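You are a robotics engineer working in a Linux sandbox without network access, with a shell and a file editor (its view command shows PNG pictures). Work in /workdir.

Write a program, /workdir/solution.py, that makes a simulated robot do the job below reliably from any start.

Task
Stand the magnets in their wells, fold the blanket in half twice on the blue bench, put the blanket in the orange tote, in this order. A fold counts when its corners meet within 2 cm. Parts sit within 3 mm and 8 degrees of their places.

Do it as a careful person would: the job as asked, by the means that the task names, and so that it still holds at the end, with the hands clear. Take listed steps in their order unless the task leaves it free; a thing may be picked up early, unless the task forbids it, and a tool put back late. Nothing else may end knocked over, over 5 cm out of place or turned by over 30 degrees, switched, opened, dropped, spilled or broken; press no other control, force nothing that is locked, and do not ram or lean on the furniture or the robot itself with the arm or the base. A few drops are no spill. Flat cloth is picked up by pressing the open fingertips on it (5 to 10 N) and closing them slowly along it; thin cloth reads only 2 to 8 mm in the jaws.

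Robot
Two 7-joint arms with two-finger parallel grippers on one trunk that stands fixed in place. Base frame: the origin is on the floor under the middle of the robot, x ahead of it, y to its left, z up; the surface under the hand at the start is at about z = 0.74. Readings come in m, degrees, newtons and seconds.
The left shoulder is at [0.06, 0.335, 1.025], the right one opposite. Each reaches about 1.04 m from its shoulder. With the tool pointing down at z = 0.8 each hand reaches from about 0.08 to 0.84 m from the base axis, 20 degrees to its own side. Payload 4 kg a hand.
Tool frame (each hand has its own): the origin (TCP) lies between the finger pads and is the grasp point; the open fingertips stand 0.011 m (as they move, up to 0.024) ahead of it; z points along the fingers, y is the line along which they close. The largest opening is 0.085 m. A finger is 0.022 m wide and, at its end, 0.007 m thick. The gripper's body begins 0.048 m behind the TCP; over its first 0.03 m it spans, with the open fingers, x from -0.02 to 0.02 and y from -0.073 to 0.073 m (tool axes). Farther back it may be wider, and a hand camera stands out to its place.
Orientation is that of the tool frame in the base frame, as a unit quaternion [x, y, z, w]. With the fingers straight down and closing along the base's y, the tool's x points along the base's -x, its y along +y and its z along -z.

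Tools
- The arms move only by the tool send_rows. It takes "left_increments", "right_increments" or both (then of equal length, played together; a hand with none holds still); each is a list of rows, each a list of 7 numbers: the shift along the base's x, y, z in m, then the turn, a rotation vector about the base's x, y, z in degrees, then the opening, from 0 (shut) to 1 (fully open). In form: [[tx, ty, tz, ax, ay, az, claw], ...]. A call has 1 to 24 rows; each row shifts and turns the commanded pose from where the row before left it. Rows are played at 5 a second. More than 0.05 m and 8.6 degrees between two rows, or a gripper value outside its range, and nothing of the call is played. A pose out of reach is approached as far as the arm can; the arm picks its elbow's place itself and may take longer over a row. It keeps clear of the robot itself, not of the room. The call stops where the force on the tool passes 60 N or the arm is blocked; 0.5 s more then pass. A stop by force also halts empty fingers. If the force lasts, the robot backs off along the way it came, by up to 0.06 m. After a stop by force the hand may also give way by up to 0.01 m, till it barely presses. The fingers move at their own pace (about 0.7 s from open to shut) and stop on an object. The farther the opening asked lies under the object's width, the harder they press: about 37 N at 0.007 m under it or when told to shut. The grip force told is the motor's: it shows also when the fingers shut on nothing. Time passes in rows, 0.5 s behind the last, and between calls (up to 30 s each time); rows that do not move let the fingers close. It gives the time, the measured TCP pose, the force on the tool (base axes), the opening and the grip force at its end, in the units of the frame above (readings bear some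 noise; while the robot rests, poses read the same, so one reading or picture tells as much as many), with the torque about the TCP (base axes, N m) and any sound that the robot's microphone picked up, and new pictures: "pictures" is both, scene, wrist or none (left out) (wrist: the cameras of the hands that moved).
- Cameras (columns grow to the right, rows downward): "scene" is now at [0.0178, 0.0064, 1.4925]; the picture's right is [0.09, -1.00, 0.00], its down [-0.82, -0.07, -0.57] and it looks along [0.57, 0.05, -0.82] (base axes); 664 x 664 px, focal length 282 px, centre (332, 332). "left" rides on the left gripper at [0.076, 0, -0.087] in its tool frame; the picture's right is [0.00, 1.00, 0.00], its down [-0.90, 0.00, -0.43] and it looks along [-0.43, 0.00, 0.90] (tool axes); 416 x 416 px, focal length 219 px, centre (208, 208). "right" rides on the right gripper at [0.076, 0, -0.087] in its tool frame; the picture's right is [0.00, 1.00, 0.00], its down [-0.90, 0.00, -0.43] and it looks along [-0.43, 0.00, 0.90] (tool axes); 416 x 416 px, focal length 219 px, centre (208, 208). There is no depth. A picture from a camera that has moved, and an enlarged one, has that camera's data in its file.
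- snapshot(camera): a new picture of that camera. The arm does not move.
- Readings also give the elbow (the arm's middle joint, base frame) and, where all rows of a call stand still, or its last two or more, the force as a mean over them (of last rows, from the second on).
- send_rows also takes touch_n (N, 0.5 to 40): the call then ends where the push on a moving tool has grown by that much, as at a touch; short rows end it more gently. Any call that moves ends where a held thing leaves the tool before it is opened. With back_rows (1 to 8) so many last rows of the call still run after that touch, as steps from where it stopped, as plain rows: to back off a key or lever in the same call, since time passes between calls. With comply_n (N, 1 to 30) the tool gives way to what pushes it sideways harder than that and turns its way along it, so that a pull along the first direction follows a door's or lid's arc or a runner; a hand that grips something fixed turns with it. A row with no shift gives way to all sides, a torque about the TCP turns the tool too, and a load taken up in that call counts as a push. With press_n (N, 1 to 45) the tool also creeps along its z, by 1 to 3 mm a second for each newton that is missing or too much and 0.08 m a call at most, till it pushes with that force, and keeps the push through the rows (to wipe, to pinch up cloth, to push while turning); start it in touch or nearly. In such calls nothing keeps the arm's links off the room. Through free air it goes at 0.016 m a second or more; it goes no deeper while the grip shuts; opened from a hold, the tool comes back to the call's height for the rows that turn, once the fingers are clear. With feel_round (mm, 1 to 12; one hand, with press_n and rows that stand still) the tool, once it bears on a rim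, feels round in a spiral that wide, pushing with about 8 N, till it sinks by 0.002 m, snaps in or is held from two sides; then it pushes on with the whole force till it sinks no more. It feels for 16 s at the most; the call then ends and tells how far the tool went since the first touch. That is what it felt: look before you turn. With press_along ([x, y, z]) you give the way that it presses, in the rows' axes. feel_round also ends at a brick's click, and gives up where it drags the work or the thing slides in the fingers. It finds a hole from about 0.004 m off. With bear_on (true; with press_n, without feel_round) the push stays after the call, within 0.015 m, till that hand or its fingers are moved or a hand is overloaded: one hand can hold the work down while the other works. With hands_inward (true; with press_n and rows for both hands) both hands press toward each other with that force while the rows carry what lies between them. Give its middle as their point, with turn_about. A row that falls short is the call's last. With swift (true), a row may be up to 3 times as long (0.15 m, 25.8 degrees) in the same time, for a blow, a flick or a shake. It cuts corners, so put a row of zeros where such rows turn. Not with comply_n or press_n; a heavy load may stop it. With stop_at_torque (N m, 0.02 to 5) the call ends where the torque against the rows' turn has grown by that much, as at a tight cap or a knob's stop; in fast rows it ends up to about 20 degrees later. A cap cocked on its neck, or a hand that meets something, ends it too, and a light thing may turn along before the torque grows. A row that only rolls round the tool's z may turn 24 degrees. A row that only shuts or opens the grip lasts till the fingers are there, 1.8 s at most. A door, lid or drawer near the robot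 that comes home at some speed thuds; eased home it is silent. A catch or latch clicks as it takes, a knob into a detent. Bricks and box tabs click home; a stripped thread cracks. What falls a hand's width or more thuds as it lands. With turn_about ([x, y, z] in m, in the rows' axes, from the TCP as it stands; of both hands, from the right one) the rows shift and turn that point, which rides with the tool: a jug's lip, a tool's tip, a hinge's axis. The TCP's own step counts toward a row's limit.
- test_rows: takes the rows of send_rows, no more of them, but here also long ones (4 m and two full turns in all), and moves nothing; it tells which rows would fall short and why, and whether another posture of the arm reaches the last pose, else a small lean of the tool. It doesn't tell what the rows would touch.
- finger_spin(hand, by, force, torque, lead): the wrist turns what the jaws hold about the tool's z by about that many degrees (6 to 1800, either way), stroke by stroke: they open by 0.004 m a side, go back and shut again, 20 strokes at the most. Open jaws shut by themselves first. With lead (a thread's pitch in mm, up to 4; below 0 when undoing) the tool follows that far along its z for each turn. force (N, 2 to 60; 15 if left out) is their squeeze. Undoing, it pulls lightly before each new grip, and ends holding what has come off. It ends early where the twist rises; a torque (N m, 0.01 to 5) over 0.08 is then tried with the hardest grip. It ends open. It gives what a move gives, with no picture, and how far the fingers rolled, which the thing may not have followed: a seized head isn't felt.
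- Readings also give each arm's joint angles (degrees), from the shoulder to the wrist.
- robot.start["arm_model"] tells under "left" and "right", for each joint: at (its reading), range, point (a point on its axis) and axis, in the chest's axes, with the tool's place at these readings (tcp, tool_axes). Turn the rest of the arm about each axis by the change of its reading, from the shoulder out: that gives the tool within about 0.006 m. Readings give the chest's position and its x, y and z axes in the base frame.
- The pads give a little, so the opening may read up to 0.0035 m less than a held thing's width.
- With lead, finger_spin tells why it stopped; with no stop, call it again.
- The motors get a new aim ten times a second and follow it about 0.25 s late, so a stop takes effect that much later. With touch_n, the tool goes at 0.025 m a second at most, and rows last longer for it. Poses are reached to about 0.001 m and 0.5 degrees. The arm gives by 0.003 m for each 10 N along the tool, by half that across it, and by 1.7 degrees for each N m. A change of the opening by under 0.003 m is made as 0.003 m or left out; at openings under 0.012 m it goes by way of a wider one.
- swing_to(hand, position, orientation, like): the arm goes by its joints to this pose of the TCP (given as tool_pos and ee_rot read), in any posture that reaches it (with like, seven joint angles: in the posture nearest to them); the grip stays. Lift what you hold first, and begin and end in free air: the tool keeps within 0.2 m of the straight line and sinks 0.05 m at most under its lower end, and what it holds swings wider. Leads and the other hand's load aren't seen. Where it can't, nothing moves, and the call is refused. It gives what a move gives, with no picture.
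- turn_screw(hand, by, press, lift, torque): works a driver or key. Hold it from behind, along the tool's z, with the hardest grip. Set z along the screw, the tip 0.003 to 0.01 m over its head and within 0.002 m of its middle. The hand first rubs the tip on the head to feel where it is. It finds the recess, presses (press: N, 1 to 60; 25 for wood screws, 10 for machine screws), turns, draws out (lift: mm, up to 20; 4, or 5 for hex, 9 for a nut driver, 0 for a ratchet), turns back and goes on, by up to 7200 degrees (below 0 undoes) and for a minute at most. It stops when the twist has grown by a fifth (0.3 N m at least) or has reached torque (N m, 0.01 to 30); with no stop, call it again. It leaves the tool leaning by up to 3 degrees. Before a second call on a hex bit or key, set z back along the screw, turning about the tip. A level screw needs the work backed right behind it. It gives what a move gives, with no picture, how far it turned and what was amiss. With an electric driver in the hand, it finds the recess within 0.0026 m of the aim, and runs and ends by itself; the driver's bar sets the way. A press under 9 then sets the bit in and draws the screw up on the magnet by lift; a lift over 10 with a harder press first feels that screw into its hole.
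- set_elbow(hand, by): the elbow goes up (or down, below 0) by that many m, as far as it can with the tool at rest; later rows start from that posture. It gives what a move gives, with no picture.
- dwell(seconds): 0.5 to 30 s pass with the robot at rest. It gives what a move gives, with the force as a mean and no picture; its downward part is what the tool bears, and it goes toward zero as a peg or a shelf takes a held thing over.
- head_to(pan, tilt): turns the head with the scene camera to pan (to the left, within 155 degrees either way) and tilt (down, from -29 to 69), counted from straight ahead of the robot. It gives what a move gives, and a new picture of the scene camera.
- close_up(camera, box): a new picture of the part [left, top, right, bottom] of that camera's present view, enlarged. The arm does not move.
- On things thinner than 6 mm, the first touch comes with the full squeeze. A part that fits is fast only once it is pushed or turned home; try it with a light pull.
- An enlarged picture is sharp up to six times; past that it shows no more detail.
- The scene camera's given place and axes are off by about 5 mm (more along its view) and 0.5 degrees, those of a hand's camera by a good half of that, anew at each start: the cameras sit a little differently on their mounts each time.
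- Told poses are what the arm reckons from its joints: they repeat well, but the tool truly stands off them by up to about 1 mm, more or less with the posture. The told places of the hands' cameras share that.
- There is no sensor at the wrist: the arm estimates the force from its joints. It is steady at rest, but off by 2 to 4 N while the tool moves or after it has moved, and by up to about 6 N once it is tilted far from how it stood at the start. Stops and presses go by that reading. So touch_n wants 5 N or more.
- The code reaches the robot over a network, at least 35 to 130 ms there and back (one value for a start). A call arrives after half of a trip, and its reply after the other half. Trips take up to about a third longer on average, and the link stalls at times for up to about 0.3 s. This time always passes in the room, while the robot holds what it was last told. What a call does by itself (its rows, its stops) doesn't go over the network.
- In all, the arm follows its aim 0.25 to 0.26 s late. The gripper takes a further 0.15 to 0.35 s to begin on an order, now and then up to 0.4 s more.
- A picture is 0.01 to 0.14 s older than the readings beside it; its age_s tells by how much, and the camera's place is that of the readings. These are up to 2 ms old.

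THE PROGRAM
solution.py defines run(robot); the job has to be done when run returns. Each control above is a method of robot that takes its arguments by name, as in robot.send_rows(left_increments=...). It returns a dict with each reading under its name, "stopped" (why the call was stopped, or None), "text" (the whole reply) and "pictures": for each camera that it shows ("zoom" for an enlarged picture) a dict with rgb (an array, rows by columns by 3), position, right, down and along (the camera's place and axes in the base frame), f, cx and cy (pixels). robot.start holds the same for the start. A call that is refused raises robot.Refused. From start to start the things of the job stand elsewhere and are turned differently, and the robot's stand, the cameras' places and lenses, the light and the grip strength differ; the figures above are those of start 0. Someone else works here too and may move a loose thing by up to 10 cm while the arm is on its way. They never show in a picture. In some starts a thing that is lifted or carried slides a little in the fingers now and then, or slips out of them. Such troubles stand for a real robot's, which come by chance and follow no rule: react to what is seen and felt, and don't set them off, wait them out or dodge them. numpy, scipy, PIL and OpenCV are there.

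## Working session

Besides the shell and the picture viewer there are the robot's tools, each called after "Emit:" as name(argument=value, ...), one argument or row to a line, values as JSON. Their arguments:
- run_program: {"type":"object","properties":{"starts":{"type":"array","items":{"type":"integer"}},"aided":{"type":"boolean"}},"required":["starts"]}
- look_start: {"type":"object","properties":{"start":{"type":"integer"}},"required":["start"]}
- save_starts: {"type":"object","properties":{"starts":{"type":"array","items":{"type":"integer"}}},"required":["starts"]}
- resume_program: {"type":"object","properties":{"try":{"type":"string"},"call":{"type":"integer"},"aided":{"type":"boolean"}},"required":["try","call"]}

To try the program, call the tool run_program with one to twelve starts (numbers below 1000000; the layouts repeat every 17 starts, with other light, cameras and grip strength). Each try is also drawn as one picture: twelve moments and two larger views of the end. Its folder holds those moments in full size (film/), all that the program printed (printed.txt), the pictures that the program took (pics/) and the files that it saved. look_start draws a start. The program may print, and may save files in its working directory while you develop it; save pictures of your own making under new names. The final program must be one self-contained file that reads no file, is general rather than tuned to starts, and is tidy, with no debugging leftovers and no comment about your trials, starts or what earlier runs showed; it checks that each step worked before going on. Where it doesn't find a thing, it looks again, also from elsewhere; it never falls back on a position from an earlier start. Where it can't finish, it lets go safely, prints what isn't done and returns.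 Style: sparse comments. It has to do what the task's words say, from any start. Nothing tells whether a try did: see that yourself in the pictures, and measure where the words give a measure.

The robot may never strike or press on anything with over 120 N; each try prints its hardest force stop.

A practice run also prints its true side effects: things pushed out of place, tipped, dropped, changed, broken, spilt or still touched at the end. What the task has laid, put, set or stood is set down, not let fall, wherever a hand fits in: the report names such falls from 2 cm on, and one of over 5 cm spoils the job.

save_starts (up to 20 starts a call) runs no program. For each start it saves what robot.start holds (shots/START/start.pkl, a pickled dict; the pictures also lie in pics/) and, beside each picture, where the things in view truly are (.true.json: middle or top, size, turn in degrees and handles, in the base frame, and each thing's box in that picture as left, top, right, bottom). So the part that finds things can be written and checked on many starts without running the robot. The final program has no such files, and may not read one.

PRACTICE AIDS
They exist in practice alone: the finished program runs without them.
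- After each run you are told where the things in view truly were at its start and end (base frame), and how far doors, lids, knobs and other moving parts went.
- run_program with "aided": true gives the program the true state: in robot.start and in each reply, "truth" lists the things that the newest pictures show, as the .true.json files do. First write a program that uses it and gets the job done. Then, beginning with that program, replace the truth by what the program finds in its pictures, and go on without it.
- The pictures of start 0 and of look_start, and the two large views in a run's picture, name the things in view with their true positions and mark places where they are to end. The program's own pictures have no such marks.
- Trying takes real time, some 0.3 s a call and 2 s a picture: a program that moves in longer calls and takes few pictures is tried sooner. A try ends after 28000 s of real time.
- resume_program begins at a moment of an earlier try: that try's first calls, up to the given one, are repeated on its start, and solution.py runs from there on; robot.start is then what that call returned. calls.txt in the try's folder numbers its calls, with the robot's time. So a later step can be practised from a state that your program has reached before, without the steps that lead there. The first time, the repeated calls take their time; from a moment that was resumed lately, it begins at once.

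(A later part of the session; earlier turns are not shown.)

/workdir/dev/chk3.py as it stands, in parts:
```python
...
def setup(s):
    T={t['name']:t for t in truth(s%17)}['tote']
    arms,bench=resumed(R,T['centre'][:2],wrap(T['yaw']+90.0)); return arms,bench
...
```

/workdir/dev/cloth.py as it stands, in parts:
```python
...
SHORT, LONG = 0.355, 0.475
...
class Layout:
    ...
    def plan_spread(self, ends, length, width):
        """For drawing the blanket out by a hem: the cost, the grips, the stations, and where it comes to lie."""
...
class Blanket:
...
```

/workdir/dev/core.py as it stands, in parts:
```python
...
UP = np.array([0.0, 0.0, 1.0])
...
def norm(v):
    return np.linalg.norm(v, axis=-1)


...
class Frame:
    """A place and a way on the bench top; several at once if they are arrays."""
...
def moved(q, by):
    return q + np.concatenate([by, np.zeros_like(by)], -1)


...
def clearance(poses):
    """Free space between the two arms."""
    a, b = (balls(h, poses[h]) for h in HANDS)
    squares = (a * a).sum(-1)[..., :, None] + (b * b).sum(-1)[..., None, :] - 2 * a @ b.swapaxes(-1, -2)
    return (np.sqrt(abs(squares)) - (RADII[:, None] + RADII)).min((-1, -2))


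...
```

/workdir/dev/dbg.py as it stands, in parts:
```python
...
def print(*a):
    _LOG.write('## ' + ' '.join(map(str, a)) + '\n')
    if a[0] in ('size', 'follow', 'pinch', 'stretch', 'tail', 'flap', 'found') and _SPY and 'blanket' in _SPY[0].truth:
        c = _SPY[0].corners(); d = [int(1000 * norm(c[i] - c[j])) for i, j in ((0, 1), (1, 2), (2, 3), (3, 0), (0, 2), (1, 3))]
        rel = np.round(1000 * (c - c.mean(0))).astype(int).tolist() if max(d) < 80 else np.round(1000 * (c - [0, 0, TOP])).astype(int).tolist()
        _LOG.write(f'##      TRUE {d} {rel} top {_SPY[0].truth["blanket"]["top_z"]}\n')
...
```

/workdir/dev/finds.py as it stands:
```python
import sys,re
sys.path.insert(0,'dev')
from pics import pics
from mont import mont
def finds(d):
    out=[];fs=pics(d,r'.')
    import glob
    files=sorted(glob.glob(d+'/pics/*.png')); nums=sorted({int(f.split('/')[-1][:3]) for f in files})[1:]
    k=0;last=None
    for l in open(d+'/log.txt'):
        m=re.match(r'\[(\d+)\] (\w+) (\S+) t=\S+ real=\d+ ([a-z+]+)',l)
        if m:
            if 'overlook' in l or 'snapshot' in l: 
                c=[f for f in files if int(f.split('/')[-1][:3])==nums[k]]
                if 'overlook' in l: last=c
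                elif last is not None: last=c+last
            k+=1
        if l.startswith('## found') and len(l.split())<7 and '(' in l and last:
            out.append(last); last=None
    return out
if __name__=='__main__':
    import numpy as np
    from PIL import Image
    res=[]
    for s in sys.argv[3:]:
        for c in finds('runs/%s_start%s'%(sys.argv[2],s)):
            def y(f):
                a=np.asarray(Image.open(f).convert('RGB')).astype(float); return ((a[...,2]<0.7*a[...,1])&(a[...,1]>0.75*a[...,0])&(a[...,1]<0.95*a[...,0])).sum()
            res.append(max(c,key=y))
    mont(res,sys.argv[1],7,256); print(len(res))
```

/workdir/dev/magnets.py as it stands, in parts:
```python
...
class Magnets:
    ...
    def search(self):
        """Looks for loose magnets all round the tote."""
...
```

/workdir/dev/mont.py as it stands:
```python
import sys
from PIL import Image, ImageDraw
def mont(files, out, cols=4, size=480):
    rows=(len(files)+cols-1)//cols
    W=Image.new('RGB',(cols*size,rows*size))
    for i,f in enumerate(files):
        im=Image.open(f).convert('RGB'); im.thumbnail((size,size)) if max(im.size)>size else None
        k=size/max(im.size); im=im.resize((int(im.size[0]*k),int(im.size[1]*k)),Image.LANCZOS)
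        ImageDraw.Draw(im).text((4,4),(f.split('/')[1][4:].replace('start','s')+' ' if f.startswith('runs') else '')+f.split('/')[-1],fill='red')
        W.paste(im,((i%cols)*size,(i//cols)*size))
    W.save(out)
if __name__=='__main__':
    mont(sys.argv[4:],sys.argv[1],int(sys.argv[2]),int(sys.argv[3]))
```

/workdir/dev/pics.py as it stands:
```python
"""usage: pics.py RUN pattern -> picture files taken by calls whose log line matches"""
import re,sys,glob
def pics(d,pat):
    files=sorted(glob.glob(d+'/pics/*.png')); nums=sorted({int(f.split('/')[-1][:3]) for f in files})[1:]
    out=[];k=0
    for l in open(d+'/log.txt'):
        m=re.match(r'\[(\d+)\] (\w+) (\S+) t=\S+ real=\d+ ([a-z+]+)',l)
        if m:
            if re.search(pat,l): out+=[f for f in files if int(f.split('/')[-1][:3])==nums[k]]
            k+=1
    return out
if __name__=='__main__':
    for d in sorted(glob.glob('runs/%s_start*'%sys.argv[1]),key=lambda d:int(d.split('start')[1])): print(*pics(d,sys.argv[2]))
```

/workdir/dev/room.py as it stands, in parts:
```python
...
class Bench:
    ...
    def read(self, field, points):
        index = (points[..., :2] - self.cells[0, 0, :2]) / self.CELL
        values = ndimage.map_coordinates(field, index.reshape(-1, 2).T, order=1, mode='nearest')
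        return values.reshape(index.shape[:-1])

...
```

```bash
cd /workdir && cat dev/resume.py | head -40; cat > dev/chk10.py <<'EOF'
exec(open('/workdir/dev/chk3.py').read().split("if __name__")[0])
for s,o,az,span in ((99,[0.4301,0.12,0.74],1.17,0.297),(100,[0.6084,0.3179,0.74],-100.13,0.35)):
    arms,bench=setup(s); b=Blanket(arms,bench,0.0275)
    f=Frame(np.array(o),az)
    for cut in (0,0.053,-0.053):
        ends=f(0,np.array([span/2-max(cut,0),-span/2+max(-cut,0)])[:,None])
        c,grips,st,w=b.layout.plan_spread(ends,LONG,SHORT)
        print(s,cut,c,grips,[round(float(clearance({h:moved(q,u*UP) for h,q in grips.items()})),3) for u in (0,0.04,0.07,0.12)])
EOF
python3 dev/chk10.py
```

```text
def resumed(robot, centre=(0.52, -0.265), az=0.0, claw=1.0):
    arms = Arms.__new__(Arms); arms.robot = robot; arms.now = robot.start; arms.claw = {h: claw for h in HANDS}; arms.gain = {}; arms.shift = {}
    tote = Tote.__new__(Tote); Frame.__init__(tote, np.array([*centre, TOP]), az); tote.length, tote.width, tote.end = 0.345, 0.228, -1
    bench = Bench.__new__(Bench); bench.tote = tote
    bench.cells = cells = grid(tote(0.1, 0.4), Bench.RADIUS, Bench.CELL)
    u, v = tote.local(cells)
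    bench.space = np.minimum.reduce([u + 0.21, 0.42 - u, v + 0.21, 0.71 - v]); bench.clutter = np.maximum(0.71 - v, 0)
    bench.heap = tote(0.05, 0.42); bench.front = Frame(tote(-0.21, 0.3), az); bench.ahead = bench.front.ahead; bench.depth = 0.63
    spots = cells[::3, ::3].reshape(-1, 3)
    bench.spots = spots[(bench.room(spots) > 0.012) & (norm(spots - bench.heap) < 0.55)]
    bench.middle = bench.spots[bench.room(bench.spots).argmax()]
    arms.focus = bench.middle
    return arms, bench

mm = lambda x: np.round(1000 * np.array(x)).astype(int).tolist()
def state(robot, arms, name, g):
    c = robot.corners(); d = c - c.mean(0)
    print(name, mm(np.c_[d @ g.ahead, d @ g.left, d[:, 2]]), 'worst', mm(max(norm(p - q) for p in c for q in c)), 'mid', mm(c.mean(0)), [arms.gap(h) for h in HANDS], robot.truth['blanket']['top_z'], robot.truth['blanket']['lies_open'])

def zoom(robot, arms, point, size=0.16):
    view = View(robot.snapshot(camera='scene')['pictures']['scene']) if not hasattr(arms, 'sv') else arms.sv
    arms.sv = view
    px = view.pixel(point); r = view.f * size / norm(point - view.place)
    robot.close_up(camera='scene', box=[int(px[0] - r), int(px[1] - r), int(px[0] + r), int(px[1] + r)])
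rough [(6.2, 'left', 7.5), (1.1, 'right', 0.0)]
spreading [12.7, 51.2, 9.8]
99 0 9.816027802580201 {'left': array([  0.458,   0.243,   0.74 , -88.83 ,  10.   ,   0.   ]), 'right': array([ 0.463, -0.002,  0.74 , 91.17 , 10.   ,  0.   ])} [0.079, 0.079, 0.079, 0.079]
spreading [13.1, 61.0, 10.0]
99 0.053 9.974947808257737 {'left': array([ 0.459,  0.19 ,  0.74 , 91.17 ,  0.   ,  0.   ]), 'right': array([ 0.463, -0.002,  0.74 , 91.17 , 10.   ,  0.   ])} [0.064, 0.064, 0.064, 0.064]
spreading [13.0, 61.0, 10.0]
99 -0.053 10.023526380954303 {'left': array([ 0.458,  0.243,  0.74 , 91.17 ,  0.   ,  0.   ]), 'right': array([ 0.462,  0.051,  0.74 , 91.17 , 10.   ,  0.   ])} [0.064, 0.064, 0.064, 0.064]
rough [(2.7, 'left', 7.5), (0.9, 'right', 0.0)]
spreading [26.6, 51.6, 24.6]
100 0 24.59581588348815 {'left': array([  0.75 ,   0.262,   0.74 , -10.13 ,  30.   ,   0.   ]), 'right': array([  0.456,   0.315,   0.74 , -10.13 ,  30.   ,   0.   ])} [0.012, -0.003, -0.01, -0.016]
spreading [21.8, 52.5, 20.4]
100 0.053 20.389991592746153 {'left': array([  0.698,   0.271,   0.74 , -10.13 ,  30.   ,   0.   ]), 'right': array([  0.456,   0.315,   0.74 , -10.13 ,  40.   ,   0.   ])} [0.014, 0.004, 0.002, -0.015]
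spreading [24.2, 55.2, 22.6]
100 -0.053 22.565940999665443 {'left': array([  0.75 ,   0.262,   0.74 , -10.13 ,  30.   ,   0.   ]), 'right': array([  0.509,   0.305,   0.74 , -10.13 ,  40.   ,   0.   ])} [0.04, 0.023, 0.012, -0.0]
```

```bash
cd /workdir && grep '^##' runs/090_start99/log.txt | grep -v -E '## *(room|shift|lifted|pinch|follow|spreading)' | sed -n '/STAGE spread 374/,$p' | cut -c1-200 | head -50; python3 dev/finds.py v/a.png 090 99 97
```

```text
## STAGE spread 374.7
## found 0.0 (0.4829999804496765, 0.30000001192092896)
##      TRUE [289, 419, 243, 472, 532, 502] [[507, 431, 11], [790, 372, 2], [746, -45, 5], [503, -41, 1]] top 0.758
## size [-4.1903 -4.32  ] [-57.9924 -55.6046] [1.2918 1.1713 1.5    3.2737] [5.882  4.6264 6.314  7.7991] [0.10050459, 0.19335625] [ 0.7953 -0.0447  0.7953  0.4262  0.4983 -0.0414  0.496   0.4293]
##      TRUE [289, 419, 243, 472, 532, 502] [[507, 431, 11], [790, 372, 2], [746, -45, 5], [503, -41, 1]] top 0.758
## hem 0.475 0.006 0.04 0.036 False -0.055244282062048455 [0.5039 0.1954 0.74  ]
## hem 0.355 0.07 0.33 0.027 True 87.99416134935785 [ 0.6468 -0.0462  0.74  ]
## hem 0.475 0.007 0.82 0.051 False -180.36879514350477 [0.7916 0.1901 0.74  ]
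## hem 0.355 0.068 0.66 0.022 True -90.37173500830647 [0.6476 0.4301 0.74  ]
##      TRUE [290, 417, 236, 442, 525, 480] [[507, 415, 11], [792, 361, 2], [743, -54, 1], [508, -27, 1]] top 0.758
##      TRUE [205, 395, 221, 411, 451, 450] [[351, 66, 30], [444, 249, 45], [377, 265, 434], [372, 44, 440]] top 1.218
##      TRUE [294, 410, 222, 427, 509, 471] [[452, 14, 10], [488, 306, 9], [896, 263, 26], [878, 41, 29]] top 0.796
## STAGE spread 415.3
## found 0.0 (0.47546252608299255, 0.2988032400608063)
##      TRUE [294, 419, 234, 465, 522, 505] [[452, 14, 10], [488, 306, 9], [906, 273, 3], [917, 39, 1]] top 0.757
## size [-10.1395 -15.2726] [-55.6016 -65.6424] [5.6838 1.3682 0.8454 0.8899] [2.1464 0.6189 2.2139 2.9434] [0.17103894, 0.7589005] [0.4362 0.3097 0.9009 0.3241 0.4515 0.0107 0.9106 0.0349]
##      TRUE [294, 419, 234, 465, 522, 505] [[452, 14, 10], [488, 306, 9], [906, 273, 3], [917, 39, 1]] top 0.757
##      TRUE [263, 419, 242, 451, 496, 508] [[466, 28, 1], [476, 291, 9], [895, 278, 3], [917, 37, 1]] top 0.754
## tail (0.052489995023827944, 0.08634639324378854) -26.00277344505796 False 0.029861958169827906 [33.8994 15.      0.    ]
##      TRUE [261, 203, 221, 356, 421, 109] [[751, 410, 263], [679, 252, 67], [493, 204, 1], [712, 171, 1]] top 1.017
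##      TRUE [260, 177, 195, 355, 404, 113] [[751, 410, 263], [674, 257, 67], [517, 193, 15], [711, 173, 1]] top 1.017
## stretch 0.5730138325475433
##      TRUE [246, 455, 314, 409, 577, 188] [[614, 425, 220], [640, 266, 33], [599, -152, 209], [641, 80, 1]] top 0.973
##      TRUE [255, 454, 323, 421, 559, 195] [[337, 414, 321], [347, 262, 116], [317, -145, 317], [328, 71, 77]] top 1.077
##      TRUE [189, 408, 289, 391, 554, 204] [[691, 410, 88], [603, 255, 24], [670, -144, 77], [501, 79, 1]] top 0.841
## flap [(array([ 0.102, -0.057]), True, 0.384), (array([ 0.102, -0.057]), True, 0.384), (array([ 0.102, -0.057]), True, 0.384), (array([ 0.101, -0.057]), True, 0.384), (array([0.172, 0.151]), False, 
##      TRUE [178, 351, 252, 376, 475, 201] [[692, 411, 86], [594, 275, 26], [707, -57, 1], [506, 95, 1]] top 0.841
##      TRUE [177, 352, 235, 373, 476, 201] [[692, 411, 86], [594, 276, 26], [704, -58, 1], [521, 90, 1]] top 0.842
## shed 0.3385521493187208 {'left': array([  0.6963,   0.4292,   0.8306, -69.1392,  10.    ,   0.    ]), 'right': array([ 0.6422,  0.3085,  1.186 , 47.8624, 65.    ,  0.    ])}
##      TRUE [159, 135, 274, 344, 89, 384] [[678, 426, 90], [638, 286, 24], [658, 354, 140], [627, 305, 408]] top 1.193
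## stretch 0.4461320928351591
##      TRUE [211, 408, 284, 448, 508, 472] [[588, 405, 397], [657, 394, 197], [610, 3, 87], [596, -42, 368]] top 1.149
## tail (0.006671456703743382, 0.08366704690646788) 3.5254605474736067 False 0.0 [-41.5724  10.       0.    ]
##      TRUE [84, 289, 270, 380, 236, 398] [[618, 135, 1], [668, 203, 2], [707, -84, 1], [822, -72, 246]] top 1.008
##      TRUE [97, 298, 270, 383, 240, 402] [[616, 139, 1], [679, 213, 1], [707, -84, 1], [822, -72, 246]] top 1.008
## stretch 0.592615268496491
##      TRUE [31, 382, 122, 302, 392, 287] [[600, 475, 66], [625, 462, 79], [600, 88, 1], [673, 186, 14]] top 0.976
## SETBACK the blanket slipped out 543.9
## Traceback (most recent call last):
13
```

View /workdir/v/a.png

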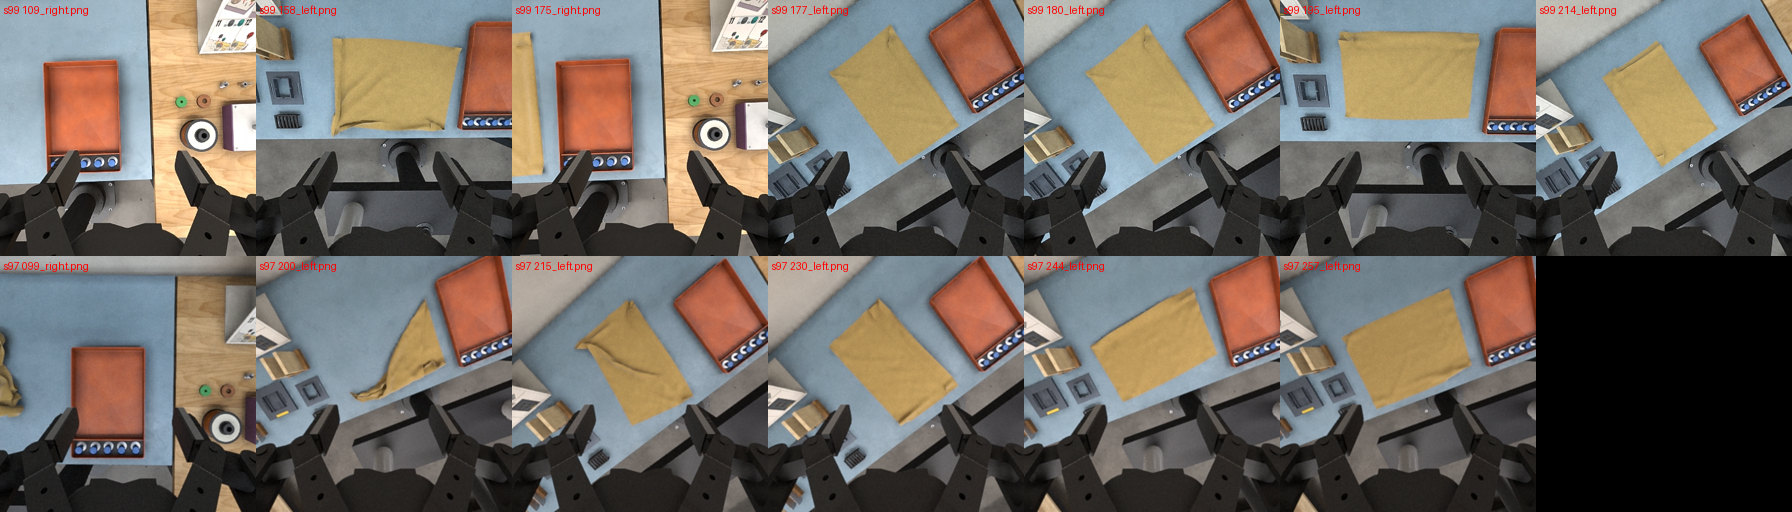

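```bash
cd /workdir && cat > dev/sp.py <<'EOF'
import re,glob,sys,ast,numpy as np
for d in sorted(glob.glob('runs/0[6-9]*_start*')):
    try: L=open(d+'/log.txt').read().split('\n')
    except: continue
    out=[];span=None;pend=False
    for l in L:
        if l.startswith('[') and 'take_along<spread' in l:
            m=re.findall(r'\| [lr] \[([^\]]*)\]',l)
            if len(m)==2:
                a,b=[np.array(x.split(),float) for x in m]; span=np.linalg.norm(a-b)
        if l.startswith('[') and 'lay_by_edge' in l and 'follow' in l:
            m=re.findall(r'\| [lr] \[([^\]]*)\]',l)
            if len(m)==2:
                a,b=[np.array(x.split(),float) for x in m]; span=np.linalg.norm(a-b)
        if 'STAGE rough' in l: out.append('R%d'%(1000*(span or 0))); pend=True
        if 'STAGE spread' in l: out.append('S%d'%(1000*(span or 0))); pend=True
        if 'STAGE flat' in l: out.append('FLAT')
        if pend and l.startswith('## found'):
            m=re.search(r'\(([\d.]+), ([\d.]+)\)',l)
            if m: out[-1]+='(%d,%d)'%tuple(sorted(1000*float(x) for x in m.groups())); pend=False
    if any(o[0]=='S' for o in out): print(d[5:],' '.join(out))
EOF
python3 dev/sp.py
```

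```text
066_start1 R0(310,491) S254(352,472) S292(354,470) S409(351,472) S408
066_start12 R0(361,474) S412(356,470) S414(319,475) S416(291,493)
066_start13 R0(320,461) S266(355,468)
066_start14 R0(347,426) S315(351,429) S294(354,467)
066_start15 R0(353,473) S259(352,474)
066_start2 R0(345,470) S262(358,476)
066_start4 R0(354,477) S288(363,451) S285(362,463) S295(366,445)
066_start5 R0(303,443) S252(355,474) S295(364,445) S389(353,477)
066_start9 R0(289,474) S235(352,469) S295(360,466) S292(367,440)
067_start39 R419(315,494) S261(356,478) FLAT
067_start43 R423(300,480) S243(319,445) S257(320,475) S415(355,477) FLAT
067_start46 R388(317,451) S263(351,478) FLAT
067_start48 R378(351,452) S299(354,472) FLAT
068_start51 R334(334,433) R357(248,518) S234(332,466) R398(256,568) S258(349,474)
068_start52 R337(279,464) R387(283,496) R397(343,475) S411(327,477) S260(324,474)
068_start53 R399(328,469) S263(353,474) FLAT
068_start56 R400(348,472) S263(354,475) FLAT
068_start58 R362(306,445) S250(354,470) S300(356,439) S384(332,470) S408(356,469) FLAT
068_start60 R364(311,458) S253(304,475) S235(302,475) S421(304,478) S413(355,476) FLAT
068_start63 R392(315,506) S258(354,474) FLAT
068_start65 R396(264,583) S260(354,470) S414(323,480) S267(327,472) S414(354,472) FLAT FLAT FLAT FLAT FLAT FLAT FLAT FLAT FLAT
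068_start66 R360(349,434) S265(352,476) FLAT
082_start68 R402(365,469) R380(285,468) S209(311,475) R283(345,422)
082_start69 R355(342,423) S282(354,476) FLAT
082_start70 R423(326,476) S264(315,470) S415(294,483) S410(322,471) S415(298,481) S411(352,473) FLAT
082_start71 R373(333,475) S385(359,439) S299(356,476) FLAT
082_start73 R388(357,471) S356(368,427) S295(359,478) FLAT
082_start74 R430(280,487) R369(356,470) S273(349,478) R254(343,428)
082_start75 R316(235,505) S216(321,469) R345(303,410) S228(353,474) S297(358,471) FLAT
082_start77 R392(324,467) S241(357,459) FLAT
082_start80 R333(349,452) S265(354,472) S414(350,478) S256(361,470) FLAT
082_start82 R382(333,472) S266(355,475) FLAT
082_start83 R271(312,407) R374(265,533) S223(356,458) S300(357,444) S389(352,474) R288(359,446) FLAT
090_start100 R380(354,459) S274(358,464) FLAT
090_start85 R344(363,418) S309(351,478) FLAT
090_start86 R348(313,457) S246(352,478) S290(353,443) FLAT
090_start87 R408(325,474) S411(358,476) S298(354,475) FLAT
090_start88 R389(355,474) S295(357,477) FLAT
090_start89 R398(335,464) S273
090_start91 R274(353,443) S297(356,447) FLAT
090_start92 R414(318,493) S417(356,471) FLAT
090_start97 R382(240,502) S200(300,470) S235(300,475) S419(302,472) S410(354,475)
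090_start99 R402(362,447) S239(302,479) S423(300,482) S170(298,475)
```

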